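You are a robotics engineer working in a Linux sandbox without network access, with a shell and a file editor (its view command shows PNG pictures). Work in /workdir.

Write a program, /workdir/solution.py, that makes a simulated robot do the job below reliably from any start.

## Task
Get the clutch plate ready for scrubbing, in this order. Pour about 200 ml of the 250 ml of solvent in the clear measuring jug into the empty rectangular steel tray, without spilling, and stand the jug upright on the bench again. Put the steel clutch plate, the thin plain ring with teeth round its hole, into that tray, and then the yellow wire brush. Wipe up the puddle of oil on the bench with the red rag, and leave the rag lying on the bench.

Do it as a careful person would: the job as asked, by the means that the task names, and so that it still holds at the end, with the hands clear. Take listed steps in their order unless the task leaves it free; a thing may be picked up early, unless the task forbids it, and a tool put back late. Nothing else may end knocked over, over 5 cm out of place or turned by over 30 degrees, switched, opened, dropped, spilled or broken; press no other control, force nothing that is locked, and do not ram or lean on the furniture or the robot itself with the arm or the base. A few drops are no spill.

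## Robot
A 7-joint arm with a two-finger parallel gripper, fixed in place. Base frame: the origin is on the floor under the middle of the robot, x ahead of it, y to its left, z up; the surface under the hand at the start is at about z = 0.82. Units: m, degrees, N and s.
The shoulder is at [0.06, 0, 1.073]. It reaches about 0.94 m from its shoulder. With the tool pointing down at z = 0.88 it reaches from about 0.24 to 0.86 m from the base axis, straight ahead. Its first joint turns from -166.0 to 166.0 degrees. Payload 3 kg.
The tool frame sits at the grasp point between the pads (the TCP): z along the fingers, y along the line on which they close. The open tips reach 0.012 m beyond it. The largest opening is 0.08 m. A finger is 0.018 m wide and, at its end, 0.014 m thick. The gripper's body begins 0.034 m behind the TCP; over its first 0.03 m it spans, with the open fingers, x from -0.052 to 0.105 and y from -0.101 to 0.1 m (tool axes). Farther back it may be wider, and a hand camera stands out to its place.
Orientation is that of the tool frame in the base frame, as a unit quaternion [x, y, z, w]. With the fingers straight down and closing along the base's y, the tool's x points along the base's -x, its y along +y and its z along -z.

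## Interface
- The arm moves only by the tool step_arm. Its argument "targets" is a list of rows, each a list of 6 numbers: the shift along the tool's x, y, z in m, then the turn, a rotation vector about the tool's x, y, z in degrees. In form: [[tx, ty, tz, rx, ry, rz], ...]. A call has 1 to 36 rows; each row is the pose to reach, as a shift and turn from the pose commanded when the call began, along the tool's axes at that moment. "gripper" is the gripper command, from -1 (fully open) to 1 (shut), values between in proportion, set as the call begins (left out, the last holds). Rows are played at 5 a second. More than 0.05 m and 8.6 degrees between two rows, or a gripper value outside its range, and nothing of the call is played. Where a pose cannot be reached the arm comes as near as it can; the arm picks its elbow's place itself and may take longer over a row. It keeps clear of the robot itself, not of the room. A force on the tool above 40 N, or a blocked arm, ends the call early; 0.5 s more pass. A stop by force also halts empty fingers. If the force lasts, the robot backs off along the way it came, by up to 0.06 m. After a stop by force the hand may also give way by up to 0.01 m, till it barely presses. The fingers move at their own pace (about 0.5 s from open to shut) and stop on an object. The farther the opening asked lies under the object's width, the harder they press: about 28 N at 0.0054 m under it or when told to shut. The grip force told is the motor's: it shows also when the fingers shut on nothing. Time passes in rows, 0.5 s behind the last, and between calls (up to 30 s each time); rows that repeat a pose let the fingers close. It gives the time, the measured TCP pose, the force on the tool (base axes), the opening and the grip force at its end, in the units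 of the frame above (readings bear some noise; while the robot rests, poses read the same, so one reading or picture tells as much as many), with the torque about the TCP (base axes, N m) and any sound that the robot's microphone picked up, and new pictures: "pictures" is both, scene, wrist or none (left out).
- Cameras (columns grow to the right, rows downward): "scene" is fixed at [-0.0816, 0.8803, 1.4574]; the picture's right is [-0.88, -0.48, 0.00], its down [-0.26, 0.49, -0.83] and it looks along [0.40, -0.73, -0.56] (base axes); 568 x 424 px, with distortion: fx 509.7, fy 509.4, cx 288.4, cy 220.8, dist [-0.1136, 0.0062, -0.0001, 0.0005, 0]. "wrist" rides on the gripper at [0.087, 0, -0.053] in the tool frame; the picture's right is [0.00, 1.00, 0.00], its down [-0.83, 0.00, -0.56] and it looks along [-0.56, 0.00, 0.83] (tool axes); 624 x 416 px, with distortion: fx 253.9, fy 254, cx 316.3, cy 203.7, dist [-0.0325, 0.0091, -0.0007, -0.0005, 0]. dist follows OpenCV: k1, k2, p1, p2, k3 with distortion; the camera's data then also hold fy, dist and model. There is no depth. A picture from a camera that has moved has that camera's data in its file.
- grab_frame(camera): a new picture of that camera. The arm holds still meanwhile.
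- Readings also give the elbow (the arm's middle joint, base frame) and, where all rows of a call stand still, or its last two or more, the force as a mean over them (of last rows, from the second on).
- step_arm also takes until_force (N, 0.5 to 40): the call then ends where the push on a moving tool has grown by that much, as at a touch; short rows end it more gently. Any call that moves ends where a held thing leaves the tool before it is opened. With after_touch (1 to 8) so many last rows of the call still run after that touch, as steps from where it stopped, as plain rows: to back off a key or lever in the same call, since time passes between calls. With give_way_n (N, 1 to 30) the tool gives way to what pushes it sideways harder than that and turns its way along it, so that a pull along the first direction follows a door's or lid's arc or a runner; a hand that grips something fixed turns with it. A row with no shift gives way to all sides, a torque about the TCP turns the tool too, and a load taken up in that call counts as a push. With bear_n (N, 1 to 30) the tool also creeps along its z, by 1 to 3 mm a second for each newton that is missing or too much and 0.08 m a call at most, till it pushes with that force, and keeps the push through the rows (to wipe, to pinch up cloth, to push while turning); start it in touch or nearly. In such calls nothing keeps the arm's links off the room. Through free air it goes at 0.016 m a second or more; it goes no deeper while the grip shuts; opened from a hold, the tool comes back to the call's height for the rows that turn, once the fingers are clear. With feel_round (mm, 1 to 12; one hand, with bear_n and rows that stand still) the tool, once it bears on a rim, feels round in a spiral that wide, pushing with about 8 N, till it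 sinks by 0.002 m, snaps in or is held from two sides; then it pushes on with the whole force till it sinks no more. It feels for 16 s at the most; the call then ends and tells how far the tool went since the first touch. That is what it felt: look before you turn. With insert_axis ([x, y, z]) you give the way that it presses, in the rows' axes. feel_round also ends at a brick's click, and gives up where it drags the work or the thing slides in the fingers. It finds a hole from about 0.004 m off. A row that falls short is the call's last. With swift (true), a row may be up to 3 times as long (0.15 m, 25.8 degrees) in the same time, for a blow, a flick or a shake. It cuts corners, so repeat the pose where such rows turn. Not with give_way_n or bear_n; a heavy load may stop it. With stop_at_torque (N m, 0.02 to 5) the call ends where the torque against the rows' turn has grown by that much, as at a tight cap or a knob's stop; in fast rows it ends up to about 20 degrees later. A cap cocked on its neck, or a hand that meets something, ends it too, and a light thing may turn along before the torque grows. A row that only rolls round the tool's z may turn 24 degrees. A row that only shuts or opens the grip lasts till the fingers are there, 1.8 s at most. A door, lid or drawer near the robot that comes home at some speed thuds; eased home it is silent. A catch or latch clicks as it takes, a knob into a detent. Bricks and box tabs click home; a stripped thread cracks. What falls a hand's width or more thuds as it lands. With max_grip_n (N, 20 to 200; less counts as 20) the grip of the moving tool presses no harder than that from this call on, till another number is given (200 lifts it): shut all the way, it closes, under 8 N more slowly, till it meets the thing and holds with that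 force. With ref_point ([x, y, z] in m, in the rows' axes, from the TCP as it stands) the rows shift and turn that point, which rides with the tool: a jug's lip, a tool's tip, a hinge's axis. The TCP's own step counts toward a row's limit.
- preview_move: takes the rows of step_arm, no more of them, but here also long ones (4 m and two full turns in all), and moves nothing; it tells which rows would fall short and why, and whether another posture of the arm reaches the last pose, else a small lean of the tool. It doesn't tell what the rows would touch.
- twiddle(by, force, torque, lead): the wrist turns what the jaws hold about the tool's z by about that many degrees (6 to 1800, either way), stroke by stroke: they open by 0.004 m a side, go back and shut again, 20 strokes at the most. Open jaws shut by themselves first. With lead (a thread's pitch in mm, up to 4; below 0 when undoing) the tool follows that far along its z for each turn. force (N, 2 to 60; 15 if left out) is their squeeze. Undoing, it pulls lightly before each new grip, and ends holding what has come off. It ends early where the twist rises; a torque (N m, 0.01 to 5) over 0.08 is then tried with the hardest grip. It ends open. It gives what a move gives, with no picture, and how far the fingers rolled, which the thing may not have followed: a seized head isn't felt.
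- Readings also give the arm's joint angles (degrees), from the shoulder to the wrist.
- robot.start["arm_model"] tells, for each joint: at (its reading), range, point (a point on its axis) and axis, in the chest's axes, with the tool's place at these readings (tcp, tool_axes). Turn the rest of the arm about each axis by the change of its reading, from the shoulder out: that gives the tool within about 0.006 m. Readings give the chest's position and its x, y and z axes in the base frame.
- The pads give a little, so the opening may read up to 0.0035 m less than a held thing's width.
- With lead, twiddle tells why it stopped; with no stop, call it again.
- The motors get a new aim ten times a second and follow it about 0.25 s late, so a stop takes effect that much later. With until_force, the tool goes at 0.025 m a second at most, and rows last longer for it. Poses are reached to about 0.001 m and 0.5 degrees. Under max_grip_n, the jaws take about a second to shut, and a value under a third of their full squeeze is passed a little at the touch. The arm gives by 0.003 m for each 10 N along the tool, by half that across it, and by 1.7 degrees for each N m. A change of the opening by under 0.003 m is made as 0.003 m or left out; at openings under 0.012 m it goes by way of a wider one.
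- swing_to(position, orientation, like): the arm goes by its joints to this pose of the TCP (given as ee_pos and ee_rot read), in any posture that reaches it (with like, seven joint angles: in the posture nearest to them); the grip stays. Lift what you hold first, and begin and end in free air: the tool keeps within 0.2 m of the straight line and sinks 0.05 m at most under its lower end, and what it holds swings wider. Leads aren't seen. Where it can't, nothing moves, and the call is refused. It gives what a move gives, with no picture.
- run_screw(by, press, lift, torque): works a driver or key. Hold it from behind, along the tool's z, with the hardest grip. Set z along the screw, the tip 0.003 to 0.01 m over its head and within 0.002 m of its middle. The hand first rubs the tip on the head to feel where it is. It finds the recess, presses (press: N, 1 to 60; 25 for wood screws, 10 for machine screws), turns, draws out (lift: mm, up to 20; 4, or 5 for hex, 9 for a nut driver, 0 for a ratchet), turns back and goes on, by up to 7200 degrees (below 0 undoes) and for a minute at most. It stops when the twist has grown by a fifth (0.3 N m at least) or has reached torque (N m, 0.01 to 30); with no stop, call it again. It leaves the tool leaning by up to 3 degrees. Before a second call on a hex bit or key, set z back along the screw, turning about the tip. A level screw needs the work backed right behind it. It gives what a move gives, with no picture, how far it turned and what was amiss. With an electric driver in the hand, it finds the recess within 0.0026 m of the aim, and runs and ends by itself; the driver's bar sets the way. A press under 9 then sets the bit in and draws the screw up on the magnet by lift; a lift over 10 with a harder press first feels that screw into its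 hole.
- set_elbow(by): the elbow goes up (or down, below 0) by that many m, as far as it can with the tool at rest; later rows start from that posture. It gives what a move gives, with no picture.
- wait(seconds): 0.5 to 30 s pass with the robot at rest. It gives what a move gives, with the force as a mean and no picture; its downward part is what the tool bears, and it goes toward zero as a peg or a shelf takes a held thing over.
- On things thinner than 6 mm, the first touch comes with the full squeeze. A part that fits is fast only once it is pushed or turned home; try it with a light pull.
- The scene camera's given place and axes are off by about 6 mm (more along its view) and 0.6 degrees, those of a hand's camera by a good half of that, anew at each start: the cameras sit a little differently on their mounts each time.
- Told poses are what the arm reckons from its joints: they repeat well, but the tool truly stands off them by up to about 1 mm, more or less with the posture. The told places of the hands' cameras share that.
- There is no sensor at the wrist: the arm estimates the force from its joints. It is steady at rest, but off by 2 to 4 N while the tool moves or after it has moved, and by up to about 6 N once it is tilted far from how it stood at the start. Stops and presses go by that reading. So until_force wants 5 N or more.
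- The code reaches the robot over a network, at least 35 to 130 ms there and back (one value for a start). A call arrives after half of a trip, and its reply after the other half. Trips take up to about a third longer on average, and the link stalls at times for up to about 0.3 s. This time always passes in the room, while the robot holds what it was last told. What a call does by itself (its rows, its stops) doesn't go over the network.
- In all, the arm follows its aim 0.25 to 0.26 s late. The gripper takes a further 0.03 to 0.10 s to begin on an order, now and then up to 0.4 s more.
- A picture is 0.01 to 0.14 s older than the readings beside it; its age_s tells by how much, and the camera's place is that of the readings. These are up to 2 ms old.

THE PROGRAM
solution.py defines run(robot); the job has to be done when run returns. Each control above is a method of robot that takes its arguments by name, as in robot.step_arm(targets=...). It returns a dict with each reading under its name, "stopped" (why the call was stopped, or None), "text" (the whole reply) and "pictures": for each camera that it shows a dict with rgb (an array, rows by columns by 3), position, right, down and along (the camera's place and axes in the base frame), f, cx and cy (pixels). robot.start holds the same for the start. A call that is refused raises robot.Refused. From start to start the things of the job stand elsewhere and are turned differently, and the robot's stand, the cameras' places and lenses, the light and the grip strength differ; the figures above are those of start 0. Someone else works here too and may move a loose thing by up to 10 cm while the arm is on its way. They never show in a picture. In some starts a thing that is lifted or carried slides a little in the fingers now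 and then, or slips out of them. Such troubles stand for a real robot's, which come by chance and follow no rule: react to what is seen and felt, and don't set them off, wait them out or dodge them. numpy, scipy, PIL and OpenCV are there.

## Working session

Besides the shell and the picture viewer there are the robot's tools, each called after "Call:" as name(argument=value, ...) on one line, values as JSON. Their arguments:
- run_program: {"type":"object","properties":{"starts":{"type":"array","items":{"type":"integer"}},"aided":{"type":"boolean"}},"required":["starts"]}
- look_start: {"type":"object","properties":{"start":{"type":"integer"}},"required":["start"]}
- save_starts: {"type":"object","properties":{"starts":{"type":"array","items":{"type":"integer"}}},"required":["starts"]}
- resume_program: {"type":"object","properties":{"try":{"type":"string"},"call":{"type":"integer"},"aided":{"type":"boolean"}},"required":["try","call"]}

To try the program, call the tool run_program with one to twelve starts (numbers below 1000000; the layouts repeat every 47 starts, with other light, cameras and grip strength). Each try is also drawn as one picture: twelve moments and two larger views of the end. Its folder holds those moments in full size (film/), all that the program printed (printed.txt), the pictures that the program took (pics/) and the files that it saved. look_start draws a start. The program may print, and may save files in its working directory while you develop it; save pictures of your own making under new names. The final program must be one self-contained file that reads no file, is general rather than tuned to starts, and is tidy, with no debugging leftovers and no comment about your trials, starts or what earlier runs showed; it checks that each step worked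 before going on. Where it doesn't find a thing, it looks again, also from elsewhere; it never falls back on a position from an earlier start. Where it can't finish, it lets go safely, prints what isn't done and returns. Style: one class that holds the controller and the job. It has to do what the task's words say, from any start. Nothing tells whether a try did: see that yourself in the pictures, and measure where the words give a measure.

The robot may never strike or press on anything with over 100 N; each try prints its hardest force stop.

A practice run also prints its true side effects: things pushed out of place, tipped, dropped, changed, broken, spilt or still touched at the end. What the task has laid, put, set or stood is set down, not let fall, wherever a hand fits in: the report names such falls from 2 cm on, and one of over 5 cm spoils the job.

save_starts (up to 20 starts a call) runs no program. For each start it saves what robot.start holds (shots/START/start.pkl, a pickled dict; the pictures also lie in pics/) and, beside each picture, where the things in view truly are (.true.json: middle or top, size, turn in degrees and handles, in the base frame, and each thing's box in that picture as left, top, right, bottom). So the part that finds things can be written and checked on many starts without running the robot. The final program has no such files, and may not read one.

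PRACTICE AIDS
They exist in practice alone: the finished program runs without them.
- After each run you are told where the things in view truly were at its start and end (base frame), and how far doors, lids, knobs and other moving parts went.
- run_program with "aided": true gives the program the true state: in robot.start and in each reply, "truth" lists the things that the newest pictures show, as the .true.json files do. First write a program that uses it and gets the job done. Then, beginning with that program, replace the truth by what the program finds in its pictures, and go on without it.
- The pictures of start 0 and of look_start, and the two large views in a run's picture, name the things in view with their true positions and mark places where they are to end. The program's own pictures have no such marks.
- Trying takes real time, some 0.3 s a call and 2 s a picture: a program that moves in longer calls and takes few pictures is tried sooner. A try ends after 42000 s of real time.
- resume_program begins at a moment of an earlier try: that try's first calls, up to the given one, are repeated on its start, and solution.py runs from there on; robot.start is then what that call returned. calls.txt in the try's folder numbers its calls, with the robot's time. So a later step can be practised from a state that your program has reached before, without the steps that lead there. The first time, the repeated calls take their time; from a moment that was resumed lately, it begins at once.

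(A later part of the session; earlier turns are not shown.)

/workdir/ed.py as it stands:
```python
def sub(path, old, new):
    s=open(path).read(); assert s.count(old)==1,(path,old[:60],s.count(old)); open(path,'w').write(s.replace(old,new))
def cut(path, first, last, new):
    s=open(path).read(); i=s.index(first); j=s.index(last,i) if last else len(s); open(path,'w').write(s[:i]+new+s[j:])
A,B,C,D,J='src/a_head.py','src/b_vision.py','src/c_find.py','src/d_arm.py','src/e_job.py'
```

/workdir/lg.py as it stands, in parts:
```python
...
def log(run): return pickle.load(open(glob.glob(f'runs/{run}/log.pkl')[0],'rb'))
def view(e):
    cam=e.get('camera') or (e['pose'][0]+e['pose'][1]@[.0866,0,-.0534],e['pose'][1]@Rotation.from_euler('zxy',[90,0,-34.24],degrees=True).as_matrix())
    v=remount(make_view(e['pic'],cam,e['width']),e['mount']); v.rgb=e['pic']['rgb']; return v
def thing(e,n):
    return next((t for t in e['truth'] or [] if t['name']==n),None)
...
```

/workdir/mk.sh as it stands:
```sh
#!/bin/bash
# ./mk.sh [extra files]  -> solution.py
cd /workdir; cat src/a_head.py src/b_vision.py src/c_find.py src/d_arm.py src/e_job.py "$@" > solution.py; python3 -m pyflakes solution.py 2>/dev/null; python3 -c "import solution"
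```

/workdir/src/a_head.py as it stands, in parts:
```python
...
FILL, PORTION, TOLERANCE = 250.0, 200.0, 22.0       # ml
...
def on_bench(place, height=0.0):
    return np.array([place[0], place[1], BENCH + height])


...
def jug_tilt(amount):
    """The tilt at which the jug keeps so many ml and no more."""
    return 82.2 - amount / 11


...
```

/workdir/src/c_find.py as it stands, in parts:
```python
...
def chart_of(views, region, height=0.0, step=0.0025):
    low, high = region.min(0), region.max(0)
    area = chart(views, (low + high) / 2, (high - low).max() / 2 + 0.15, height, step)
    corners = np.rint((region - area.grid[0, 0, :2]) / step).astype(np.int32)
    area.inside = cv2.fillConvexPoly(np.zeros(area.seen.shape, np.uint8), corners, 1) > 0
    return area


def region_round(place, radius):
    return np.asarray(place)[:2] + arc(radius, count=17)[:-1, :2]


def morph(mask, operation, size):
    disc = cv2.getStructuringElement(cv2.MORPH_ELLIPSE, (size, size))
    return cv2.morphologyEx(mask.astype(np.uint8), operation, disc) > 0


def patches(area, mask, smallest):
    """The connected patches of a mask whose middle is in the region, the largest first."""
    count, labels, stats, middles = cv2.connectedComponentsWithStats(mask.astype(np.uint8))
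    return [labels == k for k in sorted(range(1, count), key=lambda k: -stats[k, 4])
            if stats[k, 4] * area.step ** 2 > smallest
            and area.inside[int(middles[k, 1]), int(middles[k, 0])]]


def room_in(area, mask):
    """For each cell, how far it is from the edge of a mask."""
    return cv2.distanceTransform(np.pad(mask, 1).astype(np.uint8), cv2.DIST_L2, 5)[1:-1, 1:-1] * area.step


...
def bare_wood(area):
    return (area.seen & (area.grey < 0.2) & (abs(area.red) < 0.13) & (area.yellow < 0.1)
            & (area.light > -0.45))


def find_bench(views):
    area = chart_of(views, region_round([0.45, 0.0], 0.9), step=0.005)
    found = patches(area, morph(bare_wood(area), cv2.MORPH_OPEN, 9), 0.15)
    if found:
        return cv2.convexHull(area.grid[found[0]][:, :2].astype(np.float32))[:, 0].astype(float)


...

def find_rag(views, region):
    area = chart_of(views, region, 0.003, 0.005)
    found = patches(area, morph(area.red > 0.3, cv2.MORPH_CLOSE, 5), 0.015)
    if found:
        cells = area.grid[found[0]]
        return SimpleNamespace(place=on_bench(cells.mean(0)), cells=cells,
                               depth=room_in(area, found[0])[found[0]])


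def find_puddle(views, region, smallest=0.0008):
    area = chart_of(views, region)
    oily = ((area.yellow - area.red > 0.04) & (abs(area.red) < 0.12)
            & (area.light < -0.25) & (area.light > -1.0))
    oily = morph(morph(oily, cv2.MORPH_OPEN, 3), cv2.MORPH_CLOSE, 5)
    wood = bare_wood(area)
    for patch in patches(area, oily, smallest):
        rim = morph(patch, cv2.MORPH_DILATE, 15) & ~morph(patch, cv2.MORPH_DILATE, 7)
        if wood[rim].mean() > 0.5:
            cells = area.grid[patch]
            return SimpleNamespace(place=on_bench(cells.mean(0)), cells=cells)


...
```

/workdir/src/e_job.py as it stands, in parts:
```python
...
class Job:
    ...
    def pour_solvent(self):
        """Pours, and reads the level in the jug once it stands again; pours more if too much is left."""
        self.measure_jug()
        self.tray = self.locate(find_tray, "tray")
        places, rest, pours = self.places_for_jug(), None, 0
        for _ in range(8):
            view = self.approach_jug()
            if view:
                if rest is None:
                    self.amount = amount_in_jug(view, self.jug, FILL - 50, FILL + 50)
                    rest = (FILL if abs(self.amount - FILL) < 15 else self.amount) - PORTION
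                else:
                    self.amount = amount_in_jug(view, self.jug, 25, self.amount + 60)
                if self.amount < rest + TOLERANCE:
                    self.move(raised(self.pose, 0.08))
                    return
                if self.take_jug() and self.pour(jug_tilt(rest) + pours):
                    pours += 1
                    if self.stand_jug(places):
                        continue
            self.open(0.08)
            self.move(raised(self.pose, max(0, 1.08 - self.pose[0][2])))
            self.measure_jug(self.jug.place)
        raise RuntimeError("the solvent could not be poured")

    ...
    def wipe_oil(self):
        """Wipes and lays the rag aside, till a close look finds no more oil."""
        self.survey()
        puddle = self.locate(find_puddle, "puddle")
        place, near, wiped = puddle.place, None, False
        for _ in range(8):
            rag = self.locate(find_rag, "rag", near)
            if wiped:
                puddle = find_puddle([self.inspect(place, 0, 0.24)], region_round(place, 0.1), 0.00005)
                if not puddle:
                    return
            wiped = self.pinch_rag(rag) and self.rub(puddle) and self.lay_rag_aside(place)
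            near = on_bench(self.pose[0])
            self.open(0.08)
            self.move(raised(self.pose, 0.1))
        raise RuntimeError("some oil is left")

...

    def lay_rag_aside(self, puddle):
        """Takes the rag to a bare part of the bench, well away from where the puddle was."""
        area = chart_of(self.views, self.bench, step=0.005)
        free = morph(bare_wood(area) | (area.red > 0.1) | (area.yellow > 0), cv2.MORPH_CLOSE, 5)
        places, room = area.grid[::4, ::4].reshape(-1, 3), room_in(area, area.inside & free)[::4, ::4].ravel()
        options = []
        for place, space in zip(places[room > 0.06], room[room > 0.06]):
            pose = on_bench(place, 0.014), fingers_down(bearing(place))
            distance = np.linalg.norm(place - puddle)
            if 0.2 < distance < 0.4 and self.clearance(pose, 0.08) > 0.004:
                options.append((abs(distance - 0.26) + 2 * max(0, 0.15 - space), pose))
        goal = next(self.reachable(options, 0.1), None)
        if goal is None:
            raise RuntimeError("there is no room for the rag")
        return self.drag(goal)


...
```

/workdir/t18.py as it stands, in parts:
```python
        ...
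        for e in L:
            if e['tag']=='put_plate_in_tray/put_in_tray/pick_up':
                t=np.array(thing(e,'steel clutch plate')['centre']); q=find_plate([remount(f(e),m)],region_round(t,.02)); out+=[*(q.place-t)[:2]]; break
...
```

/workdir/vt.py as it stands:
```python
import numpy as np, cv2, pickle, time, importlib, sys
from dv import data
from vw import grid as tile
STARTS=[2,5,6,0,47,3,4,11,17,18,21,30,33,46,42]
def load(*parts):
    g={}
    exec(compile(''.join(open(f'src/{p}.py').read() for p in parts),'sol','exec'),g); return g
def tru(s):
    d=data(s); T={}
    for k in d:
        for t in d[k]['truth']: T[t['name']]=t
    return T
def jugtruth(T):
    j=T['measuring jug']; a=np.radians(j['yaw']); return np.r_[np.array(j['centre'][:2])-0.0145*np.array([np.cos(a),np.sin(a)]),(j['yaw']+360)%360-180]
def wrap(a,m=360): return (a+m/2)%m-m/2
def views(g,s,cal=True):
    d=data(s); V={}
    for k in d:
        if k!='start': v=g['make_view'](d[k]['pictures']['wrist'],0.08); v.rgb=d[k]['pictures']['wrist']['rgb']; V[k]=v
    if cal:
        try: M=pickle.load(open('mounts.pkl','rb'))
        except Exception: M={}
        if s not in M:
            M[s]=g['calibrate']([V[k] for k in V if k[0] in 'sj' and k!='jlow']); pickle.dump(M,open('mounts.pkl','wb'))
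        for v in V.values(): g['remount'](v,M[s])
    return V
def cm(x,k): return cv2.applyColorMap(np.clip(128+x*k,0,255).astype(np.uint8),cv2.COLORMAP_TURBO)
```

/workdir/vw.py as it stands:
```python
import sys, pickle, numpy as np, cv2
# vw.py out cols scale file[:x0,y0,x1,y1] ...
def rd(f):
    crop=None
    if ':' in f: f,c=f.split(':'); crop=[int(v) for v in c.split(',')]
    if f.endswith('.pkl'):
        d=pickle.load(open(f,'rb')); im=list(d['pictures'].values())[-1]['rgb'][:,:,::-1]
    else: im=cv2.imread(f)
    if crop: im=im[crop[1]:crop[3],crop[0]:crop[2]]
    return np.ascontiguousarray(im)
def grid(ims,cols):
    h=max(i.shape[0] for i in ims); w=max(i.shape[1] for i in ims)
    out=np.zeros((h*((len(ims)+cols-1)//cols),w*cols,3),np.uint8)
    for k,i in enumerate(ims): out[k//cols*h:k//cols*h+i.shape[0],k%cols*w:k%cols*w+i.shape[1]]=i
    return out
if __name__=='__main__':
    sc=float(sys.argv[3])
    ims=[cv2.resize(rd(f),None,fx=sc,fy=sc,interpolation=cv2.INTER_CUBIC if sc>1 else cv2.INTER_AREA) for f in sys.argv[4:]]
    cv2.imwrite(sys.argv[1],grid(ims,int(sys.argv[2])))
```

View /workdir/tmp/a.png

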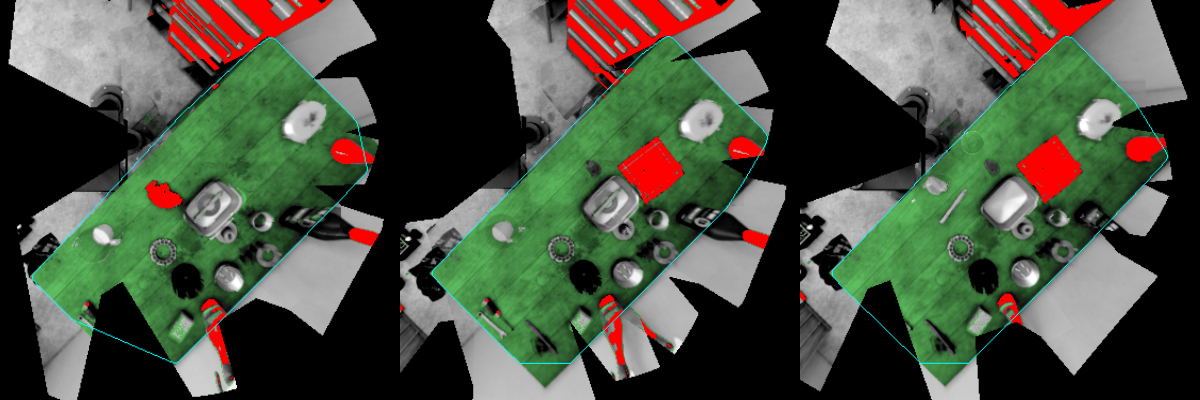

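```bash
cd /workdir && cat > t24.py <<'E'
from lg import *
import glob,sys
from multiprocessing import Pool
def f(d):
    L=log(d[5:]); idx=[i for i,e in enumerate(L) if e['tag'].endswith('survey')][:5]
    V=[view(L[i]) for i in idx]; b=find_bench(V)
    area=chart_of(V,b,0.003,0.005); out=[]
    for p in patches(area,morph((area.red>.3)&(area.yellow<.2),cv2.MORPH_CLOSE,5),0.003):
        out.append('r%.2f A%.3f (%.2f %.2f %.2f)'%(np.linalg.norm(area.grid[p].mean(0)[:2]),p.sum()*.005**2,*[np.median(x[p]) for x in (area.red,area.yellow,area.light)]))
    return d[5:]+' '+' | '.join(out)
with Pool(8) as P: print('\n'.join(P.map(f,sorted(glob.glob('runs/01[679]_*')))))
L=log('019_start30'); V=[view(L[i]) for i in range(29,34)]; b=find_bench(V)
area=chart_of(V,b,step=0.005)
free = morph(bare_wood(area) | (area.red > 0.1) | (area.yellow > 0), cv2.MORPH_CLOSE, 5)
room=room_in(area,area.inside&free)
cv2.imwrite('tmp/a.png',cv2.resize(np.dstack([np.clip(room*1500,0,255),free*80,np.clip(128+200*area.light,0,255)*area.seen]).astype(np.uint8),(600,600)))
E
python3 t24.py
```

```text
016_start1 r0.88 A0.051 (0.67 -0.08 -0.55) | r1.29 A0.012 (0.64 -0.18 -0.35)
016_start2 r0.83 A0.050 (0.66 -0.09 -0.50)
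016_start3 r0.81 A0.052 (0.69 -0.08 -0.56)
016_start4 r0.78 A0.052 (0.67 -0.10 -0.53) | r1.22 A0.022 (0.66 -0.19 -0.32)
016_start5 r1.02 A0.053 (0.65 -0.09 -0.53)
016_start6 r0.84 A0.052 (0.67 -0.08 -0.53)
016_start7 r0.84 A0.050 (0.68 -0.07 -0.53) | r1.27 A0.015 (0.64 -0.18 -0.34)
016_start8 r0.86 A0.054 (0.65 -0.09 -0.54) | r1.27 A0.015 (0.67 -0.19 -0.34)
017_start17 r0.86 A0.052 (0.66 -0.09 -0.53) | r1.29 A0.014 (0.63 -0.18 -0.35)
017_start19 r0.78 A0.052 (0.68 -0.08 -0.50) | r1.22 A0.017 (0.66 -0.18 -0.23)
017_start22 r0.85 A0.050 (0.65 -0.09 -0.52) | r1.28 A0.015 (0.61 -0.18 -0.25)
017_start25 r0.79 A0.053 (0.66 -0.09 -0.51) | r1.24 A0.018 (0.61 -0.18 -0.25)
017_start26 r0.81 A0.051 (0.66 -0.09 -0.49) | r1.22 A0.010 (0.63 -0.18 -0.26)
017_start30 r0.82 A0.052 (0.67 -0.08 -0.51) | r1.25 A0.016 (0.64 -0.18 -0.30)
017_start37 r0.82 A0.052 (0.67 -0.09 -0.50) | r1.25 A0.016 (0.61 -0.19 -0.31)
017_start39 r0.85 A0.051 (0.67 -0.09 -0.53) | r1.27 A0.016 (0.60 -0.20 -0.23)
017_start41 r0.81 A0.052 (0.68 -0.06 -0.51)
017_start51 r0.79 A0.052 (0.71 -0.03 -0.54)
019_start0 r0.81 A0.051 (0.66 -0.09 -0.48) | r1.24 A0.016 (0.63 -0.18 -0.17)
019_start17 r0.86 A0.052 (0.66 -0.09 -0.53) | r1.29 A0.014 (0.64 -0.18 -0.35)
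019_start19 r0.78 A0.052 (0.68 -0.08 -0.50) | r1.22 A0.017 (0.66 -0.18 -0.23)
019_start25 r0.79 A0.053 (0.66 -0.09 -0.51) | r1.24 A0.018 (0.61 -0.18 -0.25)
019_start30 r0.81 A0.051 (0.67 -0.08 -0.51) | r1.25 A0.016 (0.64 -0.18 -0.30)
019_start37 r0.82 A0.052 (0.66 -0.09 -0.50) | r1.25 A0.016 (0.61 -0.18 -0.31)
019_start5 r1.02 A0.053 (0.65 -0.09 -0.53)
019_start51 r0.79 A0.052 (0.71 -0.03 -0.54)
```

View /workdir/tmp/a.png

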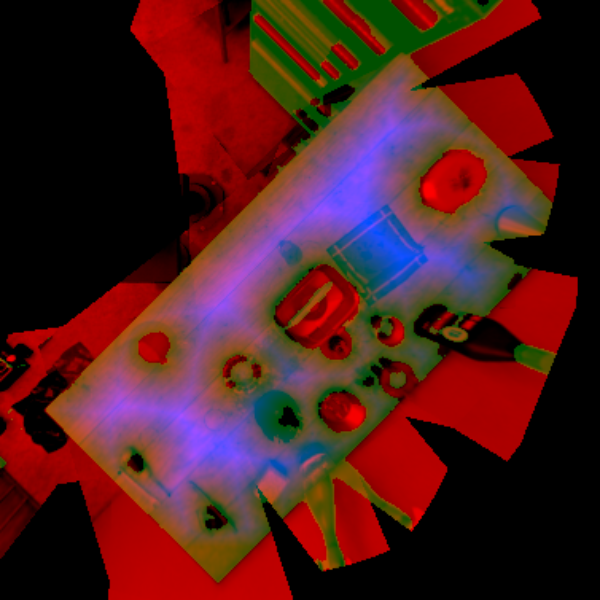

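```bash
cd /workdir && python3 - <<'E'
from ed import *
cut(C,"def find_rag(","def find_puddle(",'''def find_rag(views, region):
    """The largest patch of a dull red; red plastic is brighter."""
    area = chart_of(views, region, 0.003, 0.005)
    for patch in patches(area, morph((area.red > 0.3) & (area.yellow < 0.2), cv2.MORPH_CLOSE, 5), 0.005):
        if np.median(area.light[patch]) < -0.4:
            cells = area.grid[patch]
            return SimpleNamespace(place=on_bench(cells.mean(0)), cells=cells, depth=room_in(area, patch)[patch])


''')
sub(A,"82.2 - amount / 11","82.6 - amount / 11")
sub(J,"if self.amount < rest + TOLERANCE:","if self.amount < rest + TOLERANCE or pours == 2:")
sub(J,'pours more if too much is left."""','pours once more if too much is left."""')
sub(J,"self.lay_rag_aside(place)","self.lay_rag_aside(place, rag)")
sub(J,'''    def lay_rag_aside(self, puddle):
        """Takes the rag to a bare part of the bench, well away from where the puddle was."""
        area = chart_of(self.views, self.bench, step=0.005)
        free = morph(bare_wood(area) | (area.red > 0.1) | (area.yellow > 0), cv2.MORPH_CLOSE, 5)
''','''    def lay_rag_aside(self, puddle, rag):
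        """Takes the rag back to a bare part of the bench, well away from where the puddle was."""
        area = chart_of(self.views, self.bench, step=0.005)
        wiped = np.linalg.norm(area.grid - puddle, axis=-1) < 0.07
        free = morph(bare_wood(area) | (area.red > 0.1) | wiped, cv2.MORPH_CLOSE, 7)
''')
sub(J,"options.append((abs(distance - 0.26) + 2 * max(0, 0.15 - space), pose))","""cost = abs(distance - 0.26) + 2 * max(0, 0.15 - space) + 0.2 * np.linalg.norm(place - rag.place)
                options.append((cost, pose))""")
E
cat > t24.py <<'E'
from lg import *
import glob,sys
from multiprocessing import Pool
def f(d):
    L=log(d[5:]); out=[]
    for i,e in enumerate(L):
        t=thing(e,'red rag')
        if e['tag'].startswith('wipe_oil/locate/inspect') and t:
            area=chart_of([view(e)],region_round(t['centre'],.17),0.003,0.005)
            for p in patches(area,morph((area.red>.3)&(area.yellow<.2),cv2.MORPH_CLOSE,5),0.003):
                out.append('A%.3f %.2f'%(p.sum()*.005**2,np.median(area.light[p])))
    return d[5:]+' '+' | '.join(out)
with Pool(8) as P: print('\n'.join(P.map(f,sorted(glob.glob('runs/01[69]_*')))))
E
python3 t24.py; ./mk.sh src/z_dev.py
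```

```text
016_start1 A0.029 -0.62 | A0.052 -0.54
016_start2 A0.029 -0.53 | A0.052 -0.53
016_start3 A0.031 -0.59 | A0.053 -0.56
016_start4 A0.019 -0.57 | A0.052 -0.60
016_start5 A0.031 -0.57
016_start6 A0.034 -0.55 | A0.052 -0.55
016_start7 A0.029 -0.55 | A0.052 -0.54
016_start8 A0.027 -0.56 | A0.052 -0.51
019_start0 A0.029 -0.49 | A0.052 -0.52 | A0.020 -0.70
019_start17 A0.025 -0.56 | A0.052 -0.50 | A0.032 -0.66
019_start19 A0.027 -0.53 | A0.052 -0.56 | A0.026 -0.71
019_start25 A0.023 -0.54 | A0.052 -0.53 | A0.031 -0.66
019_start30 A0.029 -0.54 | A0.052 -0.51 | A0.015 -0.73 | A0.015 -0.66 | A0.015 -0.69
019_start37 A0.028 -0.53 | A0.052 -0.51 | A0.027 -0.62
019_start5 A0.031 -0.58 | A0.053 -0.47 | A0.048 -0.63 | A0.017 -0.69
019_start51 A0.019 -0.52 | A0.052 -0.61 | A0.023 -0.79
```

Call:
run_program(starts=[9,10,12,13,14,15,16,20,21,23,24,27], aided=true)

```text
start 9: the program ran to its end; ended at 291 s after 193 calls; force stops 0; side effects: none; picture: runs/020_start9/film.png
truly, at the start (base frame, m): measuring jug middle [0.21, 0.334, 0.892], turned -96.0 degrees; wash tray middle [0.622, 0.254, 0.847], turned 135.0 degrees; workbench top top [0.628, 0.303, 0.82], turned -45.0 degrees; steel clutch plate middle [0.785, -0.136, 0.821], turned 41.0 degrees; yellow wire brush middle [0.46, -0.004, 0.826], turned -41.0 degrees; red rag middle [0.842, 0.106, 0.823], its own corners [[0.868, -0.057, 0.821], [0.998, 0.121, 0.821], [0.813, 0.267, 0.821], [0.677, 0.087, 0.821]], 99% lying open
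truly, at the end (base frame, m): measuring jug middle [0.212, 0.347, 0.892], turned -67.0 degrees; wash tray middle [0.623, 0.254, 0.847], turned 135.0 degrees; workbench top top [0.628, 0.303, 0.82], turned -45.0 degrees; yellow wire brush middle [0.627, 0.251, 0.831], turned 135.0 degrees; red rag middle [0.814, 0.04, 0.831], its own corners [[0.89, -0.001, 0.821], [0.923, 0.013, 0.821], [0.742, 0.142, 0.821], [0.688, 0.041, 0.821]], 48% lying open; clutch hub middle [0.706, 0.38, 0.837], turned 45.0 degrees; oil dish middle [0.847, 0.324, 0.838], turned 45.0 degrees
The job is done.

start 10: the program ran to its end; ended at 365 s after 230 calls; force stops 0; side effects: rag was laid on the spill, not wiped over it; picture: runs/020_start10/film.png
truly, at the start (base frame, m): measuring jug middle [0.232, 0.41, 0.892], turned 58.0 degrees; wash tray middle [0.622, 0.325, 0.847], turned 135.0 degrees; workbench top top [0.628, 0.373, 0.82], turned -45.0 degrees; steel clutch plate middle [0.781, -0.095, 0.821], turned 52.0 degrees; yellow wire brush middle [0.319, 0.251, 0.826], turned -82.0 degrees; red rag middle [0.841, 0.177, 0.823], its own corners [[0.868, 0.014, 0.821], [0.998, 0.192, 0.821], [0.813, 0.338, 0.821], [0.677, 0.158, 0.821]], 99% lying open
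truly, at the end (base frame, m): measuring jug middle [0.156, 0.442, 0.892], turned -9.0 degrees; wash tray middle [0.622, 0.325, 0.847], turned 135.0 degrees; workbench top top [0.628, 0.373, 0.82], turned -45.0 degrees; steel clutch plate middle [0.771, 0.097, 0.822], turned 72.0 degrees; yellow wire brush middle [0.319, 0.251, 0.826], turned -82.0 degrees; red rag middle [0.841, 0.176, 0.822], its own corners [[0.858, 0.013, 0.821], [1.002, 0.199, 0.821], [0.813, 0.338, 0.821], [0.678, 0.153, 0.821]], 100% lying open; oil dish middle [0.847, 0.395, 0.838], turned 45.0 degrees
Not done: put the plate into the tray; put the brush into the tray; wipe up the oil (the plate did not get into the tray).

start 12: the program ran to its end; ended at 291 s after 198 calls; force stops 0; side effects: none; picture: runs/020_start12/film.png
truly, at the start (base frame, m): measuring jug middle [0.12, 0.458, 0.892], turned -175.0 degrees; wash tray middle [0.587, 0.29, 0.847], turned 135.0 degrees; workbench top top [0.593, 0.338, 0.82], turned -45.0 degrees; steel clutch plate middle [0.605, -0.028, 0.821], turned 179.0 degrees; yellow wire brush middle [0.253, 0.212, 0.826], turned 166.0 degrees; red rag middle [0.806, 0.142, 0.823], its own corners [[0.833, -0.022, 0.821], [0.963, 0.157, 0.821], [0.778, 0.302, 0.821], [0.642, 0.122, 0.821]], 99% lying open
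truly, at the end (base frame, m): measuring jug middle [0.157, 0.453, 0.892], turned -10.0 degrees; wash tray middle [0.587, 0.29, 0.847], turned 135.0 degrees; workbench top top [0.593, 0.338, 0.82], turned -45.0 degrees; yellow wire brush middle [0.591, 0.287, 0.831], turned 135.0 degrees; red rag middle [0.77, 0.063, 0.828], its own corners [[0.672, -0.012, 0.821], [0.853, 0.066, 0.821], [0.748, 0.19, 0.821], [0.69, 0.059, 0.821]], 46% lying open; clutch hub middle [0.67, 0.416, 0.837], turned 45.0 degrees; oil dish middle [0.812, 0.359, 0.838], turned 45.0 degrees
truly, parts that move: degreaser spray trigger turns from 0 (shut) to 20 (open) degrees: -0 at the start, -0 to -0 on the way, -0 at the end
The job is done.

start 13: the program ran to its end; ended at 293 s after 204 calls; force stops 0; side effects: steel clutch plate was let fall 3 cm into its place; picture: runs/020_start13/film.png
truly, at the start (base frame, m): measuring jug middle [0.131, 0.453, 0.892], turned -142.0 degrees; wash tray middle [0.587, 0.29, 0.847], turned 135.0 degrees; workbench top top [0.593, 0.338, 0.82], turned -45.0 degrees; steel clutch plate middle [0.563, -0.048, 0.821], turned 157.0 degrees; yellow wire brush middle [0.254, 0.314, 0.826], turned 176.0 degrees; red rag middle [0.806, 0.142, 0.823], its own corners [[0.833, -0.021, 0.821], [0.962, 0.157, 0.821], [0.778, 0.302, 0.821], [0.642, 0.122, 0.821]], 99% lying open
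truly, at the end (base frame, m): measuring jug middle [0.155, 0.556, 0.892], turned -8.0 degrees; wash tray middle [0.587, 0.289, 0.847], turned 135.0 degrees; workbench top top [0.593, 0.338, 0.82], turned -45.0 degrees; yellow wire brush middle [0.59, 0.286, 0.83], turned 135.0 degrees; red rag middle [0.775, 0.116, 0.829], its own corners [[0.804, -0.02, 0.821], [0.89, 0.141, 0.821], [0.681, 0.191, 0.821], [0.662, 0.06, 0.821]], 57% lying open; clutch hub middle [0.67, 0.416, 0.837], turned 45.0 degrees; oil dish middle [0.812, 0.359, 0.838], turned 45.0 degrees
The job is done.

start 14: the program ran to its end; ended at 289 s after 200 calls; force stops 0; side effects: none; picture: runs/020_start14/film.png
truly, at the start (base frame, m): measuring jug middle [0.182, 0.412, 0.892], turned -137.0 degrees; wash tray middle [0.587, 0.29, 0.847], turned 135.0 degrees; workbench top top [0.593, 0.338, 0.82], turned -45.0 degrees; steel clutch plate middle [0.585, -0.051, 0.821], turned -42.0 degrees; yellow wire brush middle [0.302, 0.186, 0.826], turned -157.0 degrees; red rag middle [0.806, 0.142, 0.823], its own corners [[0.833, -0.021, 0.821], [0.962, 0.157, 0.821], [0.778, 0.302, 0.821], [0.642, 0.122, 0.821]], 99% lying open; friction disc middle [0.38, 0.508, 0.828], turned 71.0 degrees; friction disc middle [0.378, 0.51, 0.825], turned 58.0 degrees; friction disc middle [0.377, 0.511, 0.822], turned 45.0 degrees; clutch basket middle [0.483, 0.631, 0.84], turned 45.0 degrees; degreaser spray trigger middle [0.564, 0.791, 1.0], turned to -0.0 degrees (shut 0.0, open 20.0)
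truly, at the end (base frame, m): measuring jug middle [0.235, 0.433, 0.892], turned -20.0 degrees; wash tray middle [0.587, 0.29, 0.847], turned 135.0 degrees; workbench top top [0.593, 0.338, 0.82], turned -45.0 degrees; yellow wire brush middle [0.585, 0.291, 0.831], turned -44.0 degrees; red rag middle [0.746, 0.083, 0.83], its own corners [[0.667, 0.018, 0.825], [0.809, 0.092, 0.821], [0.67, 0.131, 0.821], [0.671, 0.066, 0.821]], 34% lying open; clutch hub middle [0.67, 0.416, 0.837], turned 45.0 degrees; oil dish middle [0.812, 0.359, 0.838], turned 45.0 degrees
truly, parts that move: degreaser spray trigger turns from 0 (shut) to 20 (open) degrees: -0 at the start, -0 to -0 on the way, -0 at the end
The job is done.

start 15: the program ran to its end; ended at 320 s after 224 calls; force stops 0; side effects: none; picture: runs/020_start15/film.png
truly, at the start (base frame, m): measuring jug middle [0.148, 0.463, 0.892], turned -37.0 degrees; wash tray middle [0.587, 0.29, 0.847], turned 135.0 degrees; workbench top top [0.593, 0.338, 0.82], turned -45.0 degrees; steel clutch plate middle [0.569, -0.09, 0.821], turned 43.0 degrees; yellow wire brush middle [0.339, 0.162, 0.826], turned -60.0 degrees; red rag middle [0.806, 0.142, 0.823], its own corners [[0.833, -0.021, 0.821], [0.962, 0.157, 0.821], [0.778, 0.302, 0.821], [0.642, 0.122, 0.821]], 99% lying open; friction disc middle [0.38, 0.508, 0.828], turned 71.0 degrees; friction disc middle [0.378, 0.51, 0.825], turned 58.0 degrees; friction disc middle [0.377, 0.511, 0.822], turned 45.0 degrees
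truly, at the end (base frame, m): measuring jug middle [0.152, 0.478, 0.892], turned -9.0 degrees; wash tray middle [0.587, 0.29, 0.847], turned 135.0 degrees; workbench top top [0.593, 0.338, 0.82], turned -45.0 degrees; yellow wire brush middle [0.584, 0.291, 0.831], turned -46.0 degrees; red rag middle [0.757, 0.087, 0.829], its own corners [[0.697, -0.035, 0.821], [0.846, 0.13, 0.821], [0.693, 0.126, 0.821], [0.684, 0.079, 0.821]], 39% lying open; clutch hub middle [0.67, 0.416, 0.837], turned 45.0 degrees; oil dish middle [0.812, 0.359, 0.838], turned 45.0 degrees
The job is done.

start 16: the program ran to its end; ended at 418 s after 263 calls; force stops 1, the hardest at 40 N; side effects: none; picture: runs/020_start16/film.png
truly, at the start (base frame, m): measuring jug middle [0.362, 0.19, 0.892], turned -8.0 degrees; wash tray middle [0.62, -0.26, 0.847], turned 90.0 degrees; workbench top top [0.658, -0.23, 0.82], turned -90.0 degrees; steel clutch plate middle [0.364, -0.672, 0.821], turned -43.0 degrees; yellow wire brush middle [0.322, -0.142, 0.826], turned 127.0 degrees; red rag middle [0.67, -0.52, 0.823], its own corners [[0.574, -0.654, 0.821], [0.791, -0.62, 0.821], [0.764, -0.386, 0.821], [0.54, -0.417, 0.821]], 99% lying open
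truly, at the end (base frame, m): measuring jug middle [0.375, 0.228, 0.892], turned -51.0 degrees; wash tray middle [0.62, -0.26, 0.847], turned 90.0 degrees; workbench top top [0.658, -0.23, 0.82], turned -90.0 degrees; yellow wire brush middle [0.619, -0.256, 0.831], turned -90.0 degrees; red rag middle [0.608, -0.534, 0.828], its own corners [[0.517, -0.629, 0.821], [0.719, -0.539, 0.822], [0.614, -0.402, 0.821], [0.506, -0.521, 0.821]], 56% lying open; clutch hub middle [0.768, -0.23, 0.837], turned 0.0 degrees; oil dish middle [0.828, -0.37, 0.838], turned 0.0 degrees
truly, parts that move: degreaser spray trigger turns from 0 (shut) to 20 (open) degrees: -0 at the start, -0 to -0 on the way, -0 at the end
The job is done.

start 20: the program ran to its end; ended at 286 s after 192 calls; force stops 0; side effects: none; picture: runs/020_start20/film.png
truly, at the start (base frame, m): measuring jug middle [0.416, 0.233, 0.892], turned 117.0 degrees; wash tray middle [0.62, -0.21, 0.847], turned 90.0 degrees; workbench top top [0.658, -0.18, 0.82], turned -90.0 degrees; steel clutch plate middle [0.333, -0.435, 0.821], turned -133.0 degrees; yellow wire brush middle [0.357, -0.086, 0.826], turned -16.0 degrees; red rag middle [0.67, -0.47, 0.823], its own corners [[0.574, -0.604, 0.821], [0.791, -0.57, 0.821], [0.764, -0.336, 0.821], [0.54, -0.367, 0.821]], 99% lying open
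truly, at the end (base frame, m): measuring jug middle [0.438, 0.208, 0.892], turned -59.0 degrees; wash tray middle [0.62, -0.212, 0.847], turned 90.0 degrees; workbench top top [0.658, -0.18, 0.82], turned -90.0 degrees; yellow wire brush middle [0.621, -0.217, 0.831], turned 90.0 degrees; red rag middle [0.625, -0.444, 0.83], its own corners [[0.57, -0.513, 0.821], [0.728, -0.433, 0.821], [0.623, -0.379, 0.841], [0.517, -0.424, 0.821]], 34% lying open; clutch hub middle [0.768, -0.18, 0.837], turned 0.0 degrees; oil dish middle [0.828, -0.32, 0.838], turned 0.0 degrees
truly, parts that move: degreaser spray trigger turns from 0 (shut) to 20 (open) degrees: -0 at the start, -0 to -0 on the way, -0 at the end
The job is done.

start 21: the program ran to its end; ended at 297 s after 201 calls; force stops 0; side effects: none; picture: runs/020_start21/film.png
truly, at the start (base frame, m): measuring jug middle [0.211, 0.39, 0.892], turned -121.0 degrees; wash tray middle [0.513, 0.355, 0.847], turned 35.0 degrees; workbench top top [0.628, 0.373, 0.82], turned -45.0 degrees; steel clutch plate middle [0.671, -0.015, 0.821], turned -60.0 degrees; yellow wire brush middle [0.365, 0.267, 0.826], turned 129.0 degrees; red rag middle [0.842, 0.177, 0.823], its own corners [[0.868, 0.014, 0.821], [0.998, 0.192, 0.821], [0.813, 0.338, 0.821], [0.677, 0.157, 0.821]], 99% lying open; friction disc middle [0.415, 0.544, 0.828], turned 71.0 degrees; friction disc middle [0.414, 0.545, 0.825], turned 58.0 degrees; friction disc middle [0.412, 0.547, 0.822], turned 45.0 degrees
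truly, at the end (base frame, m): measuring jug middle [0.162, 0.415, 0.892], turned -57.0 degrees; wash tray middle [0.513, 0.355, 0.847], turned 35.0 degrees; workbench top top [0.628, 0.373, 0.82], turned -45.0 degrees; yellow wire brush middle [0.51, 0.351, 0.831], turned 36.0 degrees; red rag middle [0.817, 0.188, 0.829], its own corners [[0.839, 0.064, 0.821], [0.846, 0.28, 0.821], [0.724, 0.239, 0.821], [0.719, 0.139, 0.821]], 44% lying open; clutch hub middle [0.706, 0.451, 0.837], turned 45.0 degrees; oil dish middle [0.847, 0.394, 0.838], turned 45.0 degrees
The job is done.

start 23: the program ran to its end; ended at 297 s after 197 calls; force stops 0; side effects: none; picture: runs/020_start23/film.png
truly, at the start (base frame, m): measuring jug middle [0.294, 0.334, 0.892], turned 42.0 degrees; wash tray middle [0.587, 0.29, 0.847], turned 135.0 degrees; workbench top top [0.593, 0.338, 0.82], turned -45.0 degrees; steel clutch plate middle [0.634, -0.012, 0.821], turned -118.0 degrees; yellow wire brush middle [0.395, 0.131, 0.826], turned -59.0 degrees; red rag middle [0.806, 0.142, 0.823], its own corners [[0.833, -0.022, 0.821], [0.963, 0.157, 0.821], [0.778, 0.302, 0.821], [0.642, 0.122, 0.821]], 99% lying open; friction disc middle [0.38, 0.508, 0.828], turned 71.0 degrees
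truly, at the end (base frame, m): measuring jug middle [0.274, 0.35, 0.892], turned -29.0 degrees; wash tray middle [0.587, 0.29, 0.847], turned 135.0 degrees; workbench top top [0.593, 0.338, 0.82], turned -45.0 degrees; yellow wire brush middle [0.584, 0.291, 0.831], turned -45.0 degrees; red rag middle [0.769, 0.097, 0.829], its own corners [[0.7, -0.004, 0.821], [0.874, 0.132, 0.821], [0.7, 0.101, 0.821], [0.695, 0.087, 0.821]], 40% lying open; clutch hub middle [0.67, 0.416, 0.837], turned 45.0 degrees; oil dish middle [0.812, 0.359, 0.838], turned 45.0 degrees
The job is done.

start 24: the program ran to its end; ended at 440 s after 303 calls; force stops 0; side effects: none; picture: runs/020_start24/film.png
truly, at the start (base frame, m): measuring jug middle [0.265, 0.372, 0.892], turned -154.0 degrees; wash tray middle [0.622, 0.325, 0.847], turned 135.0 degrees; workbench top top [0.628, 0.373, 0.82], turned -45.0 degrees; steel clutch plate middle [0.651, -0.09, 0.821], turned -48.0 degrees; yellow wire brush middle [0.442, 0.252, 0.826], turned 4.0 degrees; red rag middle [0.841, 0.177, 0.823], its own corners [[0.868, 0.014, 0.821], [0.998, 0.192, 0.821], [0.813, 0.338, 0.821], [0.677, 0.158, 0.821]], 99% lying open
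truly, at the end (base frame, m): measuring jug middle [0.25, 0.399, 0.892], turned -24.0 degrees; wash tray middle [0.623, 0.324, 0.847], turned 135.0 degrees; workbench top top [0.628, 0.373, 0.82], turned -45.0 degrees; yellow wire brush middle [0.624, 0.318, 0.831], turned 135.0 degrees; red rag middle [0.789, 0.121, 0.828], its own corners [[0.828, -0.005, 0.821], [0.83, 0.211, 0.821], [0.676, 0.153, 0.821], [0.694, 0.052, 0.821]], 48% lying open; clutch hub middle [0.706, 0.451, 0.837], turned 45.0 degrees; oil dish middle [0.847, 0.395, 0.838], turned 45.0 degrees
The job is done.

start 27: the program ran to its end; ended at 299 s after 201 calls; force stops 0; side effects: none; picture: runs/020_start27/film.png
truly, at the start (base frame, m): measuring jug middle [0.157, 0.342, 0.892], turned -145.0 degrees; wash tray middle [0.552, 0.325, 0.847], turned 135.0 degrees; workbench top top [0.557, 0.373, 0.82], turned -45.0 degrees; steel clutch plate middle [0.567, -0.098, 0.821], turned 94.0 degrees; yellow wire brush middle [0.358, 0.235, 0.826], turned -131.0 degrees; red rag middle [0.771, 0.177, 0.823], its own corners [[0.798, 0.014, 0.821], [0.927, 0.192, 0.821], [0.743, 0.338, 0.821], [0.606, 0.158, 0.821]], 99% lying open
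truly, at the end (base frame, m): measuring jug middle [0.06, 0.452, 0.892], turned -90.0 degrees; wash tray middle [0.552, 0.325, 0.847], turned 135.0 degrees; workbench top top [0.557, 0.373, 0.82], turned -45.0 degrees; yellow wire brush middle [0.55, 0.326, 0.831], turned -45.0 degrees; red rag middle [0.743, 0.093, 0.829], its own corners [[0.681, -0.019, 0.821], [0.798, 0.057, 0.821], [0.726, 0.21, 0.821], [0.639, 0.116, 0.821]], 44% lying open; clutch hub middle [0.635, 0.451, 0.837], turned 45.0 degrees; oil dish middle [0.776, 0.395, 0.838], turned 45.0 degrees
The job is done.
```

```bash
cd /workdir; python3 sm.py 020
```

```text
020_start9 t 289 looks 36 ml [245, 60] top 33.3 77.9 true [77] shuts 4 short 0 | ok
020_start10 t 357 looks 47 ml [245, 100, 54] top 1.5 79.5 true [78] shuts 10 short 0 223 move-fail lower_into_tray LOST | t done: put the plate into the tray; put the brush into the tray; wipe up the oil (the plate did not get into the tray).
020_start12 t 289 looks 36 ml [245, 59] top 16.9 77.5 true [77] shuts 4 short 0 | ok
020_start13 t 291 looks 36 ml [250, 37] top 16.3 78.1 true [78] shuts 4 short 0 164 move-fail lower LOST | ok
020_start14 t 287 looks 36 ml [245, 50] top 26.7 78.2 true [77] shuts 4 short 0 | ok
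020_start15 t 318 looks 38 ml [248, 68] top 7.4 78.1 true [77] shuts 5 short 0 190 move-fail pick_up LOST | ok
020_start16 t 416 looks 52 ml [252, 251, 119, 53] top 10.8 79.1 true [78] shuts 6 short 0 75 move-fail take_jug LOST 75 JUG LOST 164 move-fail stand_jug | ok
020_start20 t 284 looks 36 ml [241, 55] top 24.1 78.4 true [77] shuts 4 short 0 | ok
020_start21 t 295 looks 36 ml [248, 64] top 36.1 78.2 true [76] shuts 4 short 0 | ok
020_start23 t 295 looks 36 ml [246, 50] top 24.2 77.8 true [77] shuts 4 short 0 | ok
020_start24 t 438 looks 48 ml [248, 46] top 14.1 78.4 true [77] shuts 9 short 0 154 move-fail lower_into_tray LOST 181 move-fail lower_into_tray LOST 216 move-fail pick_up LOST 246 move-fail lower_into_tray LOST 272 move-fail pick_up LOST | ok
020_start27 t 297 looks 36 ml [249, 55] top 16.1 77.5 true [77] shuts 4 short 3 | ok
```

```bash
cd /workdir && for s in 10 16; do echo == $s; grep -v 'survey$' runs/020_start$s/events.txt | grep -v 'check_jug$' | sed 's/pour_solvent\///g; s/put_plate_in_tray\/put_in_tray\///; s/the commanded pose is//' | cut -c1-190 | sed -n '5,58p'; done
```

```text
== 10
   64 look 9 approach_jug
   65 look 10 approach_jug
   65 AMOUNT 244.556
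   71 shut take_jug/take_jug [0.273, 0.475, 0.939] 172 w 0.022 41.1 j3 -0.6
   71 look 11 take_jug/take_jug
   75   sag 7.0 tilt 7.0 true [2]
   86   sag 8.2 tilt 39.1 true [33]
   88   sag 7.9 tilt 49.6 true [44]
   95   sag 8.2 tilt 68.2 true [62]
   98   sag 7.9 tilt 74.0 true [68]
  105   sag 8.1 tilt 78.2 true [72]
  119   sag 2.0 tilt 6.1 true [6]
  122 open [0.232, 0.429, 0.955] 102 w 0.022
  128 look 19 approach_jug
  130 look 20 approach_jug
  130 AMOUNT 100.167
  136 shut take_jug/take_jug [0.234, 0.429, 0.94] 101 w 0.022 41.0 j3 -0.2
  136 look 21 take_jug/take_jug
  139   sag 0.2 tilt 0.4 true [0]
  151   sag 1.6 tilt 39.3 true [38]
  154   sag 1.7 tilt 50.0 true [48]
  161   sag 1.6 tilt 69.2 true [68]
  164   sag 1.5 tilt 74.7 true [73]
  171   sag 1.5 tilt 79.5 true [78]
  186   sag 0.5 tilt 0.9 true [1]
  189 open [0.233, 0.43, 0.94] 103 w 0.022
  195 look 29 approach_jug
  196 look 30 approach_jug
  198 AMOUNT 53.5
  206 look 31 locate/inspect
  210 look 32 pick_up
  218 shut pick_up [0.801, -0.131, 0.832] 40 w 0.03 41.5 j3 -1.0
  223   move-fail lower_into_tray [0.769, 0.103, 0.9] [0.66, 0.314, 0.863] w 0.0 stopped in row 14: the held thing left the tool; 
  223 open [0.769, 0.103, 0.9] 43 w 0.0
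  230 look 33 locate/inspect
  234 look 34 pick_up
  242 shut pick_up [0.77, 0.078, 0.835] 39 w 0.0 31.7 j3 4.4
  249 look 35 locate/inspect
  253 look 36 pick_up
  261 shut pick_up [0.786, 0.067, 0.835] 39 w 0.0 31.9 j3 4.8
  269 look 37 locate/inspect
  273 look 38 pick_up
  281 shut pick_up [0.782, 0.074, 0.835] 39 w 0.0 31.4 j3 5.5
  289 look 39 locate/inspect
  293 look 40 pick_up
  301 shut pick_up [0.78, 0.081, 0.835] 38 w 0.0 31.9 j3 5.8
  309 look 41 locate/inspect
  312 look 42 pick_up
  320 shut pick_up [0.774, 0.088, 0.835] 38 w 0.0 31.9 j3 6.3
  327 look 43 locate/inspect
  331 look 44 pick_up
  338 shut pick_up [0.787, 0.078, 0.835] 39 w 0.0 31.8 j3 6.3
  346 look 45 locate/inspect
  350 look 46 pick_up
== 16
   65 look 9 approach_jug
   66 look 10 approach_jug
   66 AMOUNT 252.333
   72 shut take_jug/take_jug [0.439, 0.177, 0.939] 146 w 0.022 22.6 j3 0.2
   72 look 11 take_jug/take_jug
   75   move-fail take_jug/take_jug [0.438, 0.177, 1.008] [0.439, 0.177, 1.019] w 0.0 stopped in row 10: the held thing left the tool; 
   75   JUG LOST
   84 look 12 measure_jug/inspect
   90 look 13 measure_jug/inspect
   98 look 14 measure_jug/inspect
  110 look 15 approach_jug
  111 look 16 approach_jug
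  111 AMOUNT 251.111
  117 shut take_jug/take_jug [0.489, 0.178, 0.939] 152 w 0.022 23.6 j3 -2.3
  117 look 17 take_jug/take_jug
  120   sag 18.9 tilt 19.0 true [11]
  133   sag 24.8 tilt 44.1 true [42]
  135   sag 24.4 tilt 49.5 true [47]
  141   sag 30.7 tilt 74.1 true [66]
  142   sag 30.2 tilt 73.7 true [66]
  149   sag 31.0 tilt 78.8 true [70]
  164   move-fail stand_jug [0.428, 0.164, 1.009] [0.423, 0.167, 0.969] w 0.022 stopped in row 27: the force on the tool passed its limit at 40 N (the
  164   sag 70.1 tilt 39.3 true [34]
  172 open [0.423, 0.166, 0.956] 106 w 0.022
  182 look 25 approach_jug
  183 look 26 approach_jug
  183 AMOUNT 118.833
  189 shut take_jug/take_jug [0.426, 0.168, 0.939] 106 w 0.022 23.4 j3 -1.1
  189 look 27 take_jug/take_jug
  192   sag 9.2 tilt 9.2 true [9]
  206   sag 10.6 tilt 39.2 true [38]
  209   sag 10.7 tilt 50.2 true [49]
  216   sag 10.7 tilt 68.9 true [68]
  219   sag 10.8 tilt 75.4 true [74]
  225   sag 10.8 tilt 79.1 true [78]
  241   sag 9.4 tilt 1.6 true [1]
  244 open [0.424, 0.166, 0.94] 104 w 0.022
  250 look 35 approach_jug
  252 look 36 approach_jug
  253 AMOUNT 52.722
  262 look 37 locate/inspect
  269 look 38 pick_up
  277 shut pick_up [0.374, -0.634, 0.833] 49 w 0.029 22.7 j3 18.1
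  286 open [0.601, -0.226, 0.844] 52 w 0.029
  294 look 39 is_in_tray/inspect
  299 look 40 put_brush_in_tray/put_in_tray/locate/inspect
  303 look 41 put_brush_in_tray/put_in_tray/pick_up
  310 shut put_brush_in_tray/put_in_tray/pick_up [0.321, -0.14, 0.835] -25 w 0.014 22.8 j3 39.9
  322 open [0.62, -0.259, 0.844] 115 w 0.014
  333 look 42 put_brush_in_tray/put_in_tray/is_in_tray/inspect
  361 look 48 wipe_oil/locate/inspect
  364 look 49 wipe_oil/locate/inspect
  377 shut wipe_oil/pinch_rag [0.645, -0.531, 0.834] 1 w 0.003 7.6 j3 -12.6
  408 open [0.626, -0.545, 0.838] 0 w 0.002
```

```bash
cd /workdir && for s in 13 24 15; do echo == $s; grep -v ' look \| sag ' runs/020_start$s/events.txt | sed 's/pour_solvent\///g; s/put_[a-z]*_in_tray\/put_in_tray\///; s/the commanded pose is//' | cut -c1-170 ; done
```

```text
== 13
   68 AMOUNT 250.0
   73 shut take_jug/take_jug [0.07, 0.407, 0.94] -52 w 0.022 27.4 j3 8.7
  126 open [0.233, 0.545, 0.941] 100 w 0.022
  137 AMOUNT 37.167
  158 shut pick_up [0.534, -0.02, 0.833] 47 w 0.029 27.2 j3 -0.4
  164   move-fail lower_into_tray/lower [0.548, 0.3, 0.863] [0.548, 0.3, 0.843] w 0.0 stopped in row 1: the held thing left the tool;  
  164 open [0.548, 0.3, 0.863] 44 w 0.0
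  191 shut pick_up [0.248, 0.314, 0.835] 116 w 0.014 27.0 j3 1.0
  200 open [0.586, 0.29, 0.843] 106 w 0.014
  252 shut wipe_oil/pinch_rag [0.808, 0.113, 0.835] 0 w 0.003 6.0 j3 5.6
  282 open [0.8, 0.099, 0.838] 0 w 0.002
== 24
   65 AMOUNT 247.667
   71 shut take_jug/take_jug [0.196, 0.339, 0.939] -42 w 0.022 32.1 j3 21.8
  120 open [0.321, 0.369, 0.94] 102 w 0.022
  131 AMOUNT 46.5
  151 shut pick_up [0.671, -0.124, 0.832] 42 w 0.029 31.9 j3 3.1
  154   move-fail lower_into_tray [0.68, -0.096, 0.9] [0.661, 0.314, 0.863] w 0.0 stopped in row 6: the held thing left the tool;  
  154 open [0.68, -0.096, 0.9] 42 w 0.0
  176 shut pick_up [0.623, -0.04, 0.832] 49 w 0.03 32.1 j3 0.1
  181   move-fail lower_into_tray [0.626, 0.211, 0.901] [0.584, 0.335, 0.863] w 0.0 stopped in row 14: the held thing left the tool; 
  181 open [0.626, 0.211, 0.901] 44 w 0.0
  215 shut pick_up [0.723, 0.157, 0.834] 92 w 0.029 32.0 j3 19.5
  216   move-fail pick_up [0.723, 0.157, 0.848] [0.723, 0.157, 0.864] w 0.0 stopped in row 3: the held thing left the tool;  
  216 open [0.723, 0.157, 0.848] 92 w 0.0
  243 shut pick_up [0.714, 0.154, 0.834] 92 w 0.029 31.0 j3 17.3
  246   move-fail lower_into_tray [0.714, 0.155, 0.901] [0.661, 0.314, 0.863] w 0.0 stopped in row 3: the held thing left the tool;  
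  246 open [0.714, 0.155, 0.901] 92 w 0.0
  272 shut pick_up [0.708, 0.153, 0.834] 92 w 0.029 31.2 j3 15.9
  272   move-fail pick_up [0.708, 0.153, 0.849] [0.708, 0.153, 0.864] w 0.0 stopped in row 3: the held thing left the tool;  
  272 open [0.708, 0.153, 0.849] 92 w 0.0
  298 shut pick_up [0.626, 0.135, 0.832] 76 w 0.029 32.1 j3 0.7
  305 open [0.583, 0.334, 0.843] 42 w 0.029
  328 shut pick_up [0.45, 0.253, 0.844] -28 w 0.014 31.6 j3 1.3
  339 open [0.617, 0.322, 0.852] 105 w 0.014
  398 shut wipe_oil/pinch_rag [0.827, 0.142, 0.834] 0 w 0.002 10.9 j3 -1.3
  429 open [0.815, 0.094, 0.835] 0 w 0.002
== 15
   67 AMOUNT 247.667
   72 shut take_jug/take_jug [0.208, 0.417, 0.94] 72 w 0.022 35.0 j3 3.6
  124 open [0.227, 0.466, 0.94] 101 w 0.022
  133 AMOUNT 67.5
  151 shut pick_up [0.589, -0.124, 0.833] 43 w 0.029 34.9 j3 -11.6
  160 open [0.625, 0.28, 0.843] 48 w 0.029
  188 shut pick_up [0.34, 0.16, 0.835] 93 w 0.014 35.4 j3 -1.5
  190   move-fail pick_up [0.34, 0.161, 0.865] [0.34, 0.16, 0.865] w 0.0 stopped in row 5: the held thing left the tool;  
  190 open [0.34, 0.161, 0.865] 92 w 0.0
  214 shut pick_up [0.336, 0.168, 0.834] 93 w 0.014 35.2 j3 -1.6
  222 open [0.586, 0.291, 0.844] 107 w 0.014
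  279 shut wipe_oil/pinch_rag [0.767, 0.143, 0.834] 30 w 0.005 6.9 j3 9.0
  309 open [0.78, 0.059, 0.837] 0 w 0.002
```

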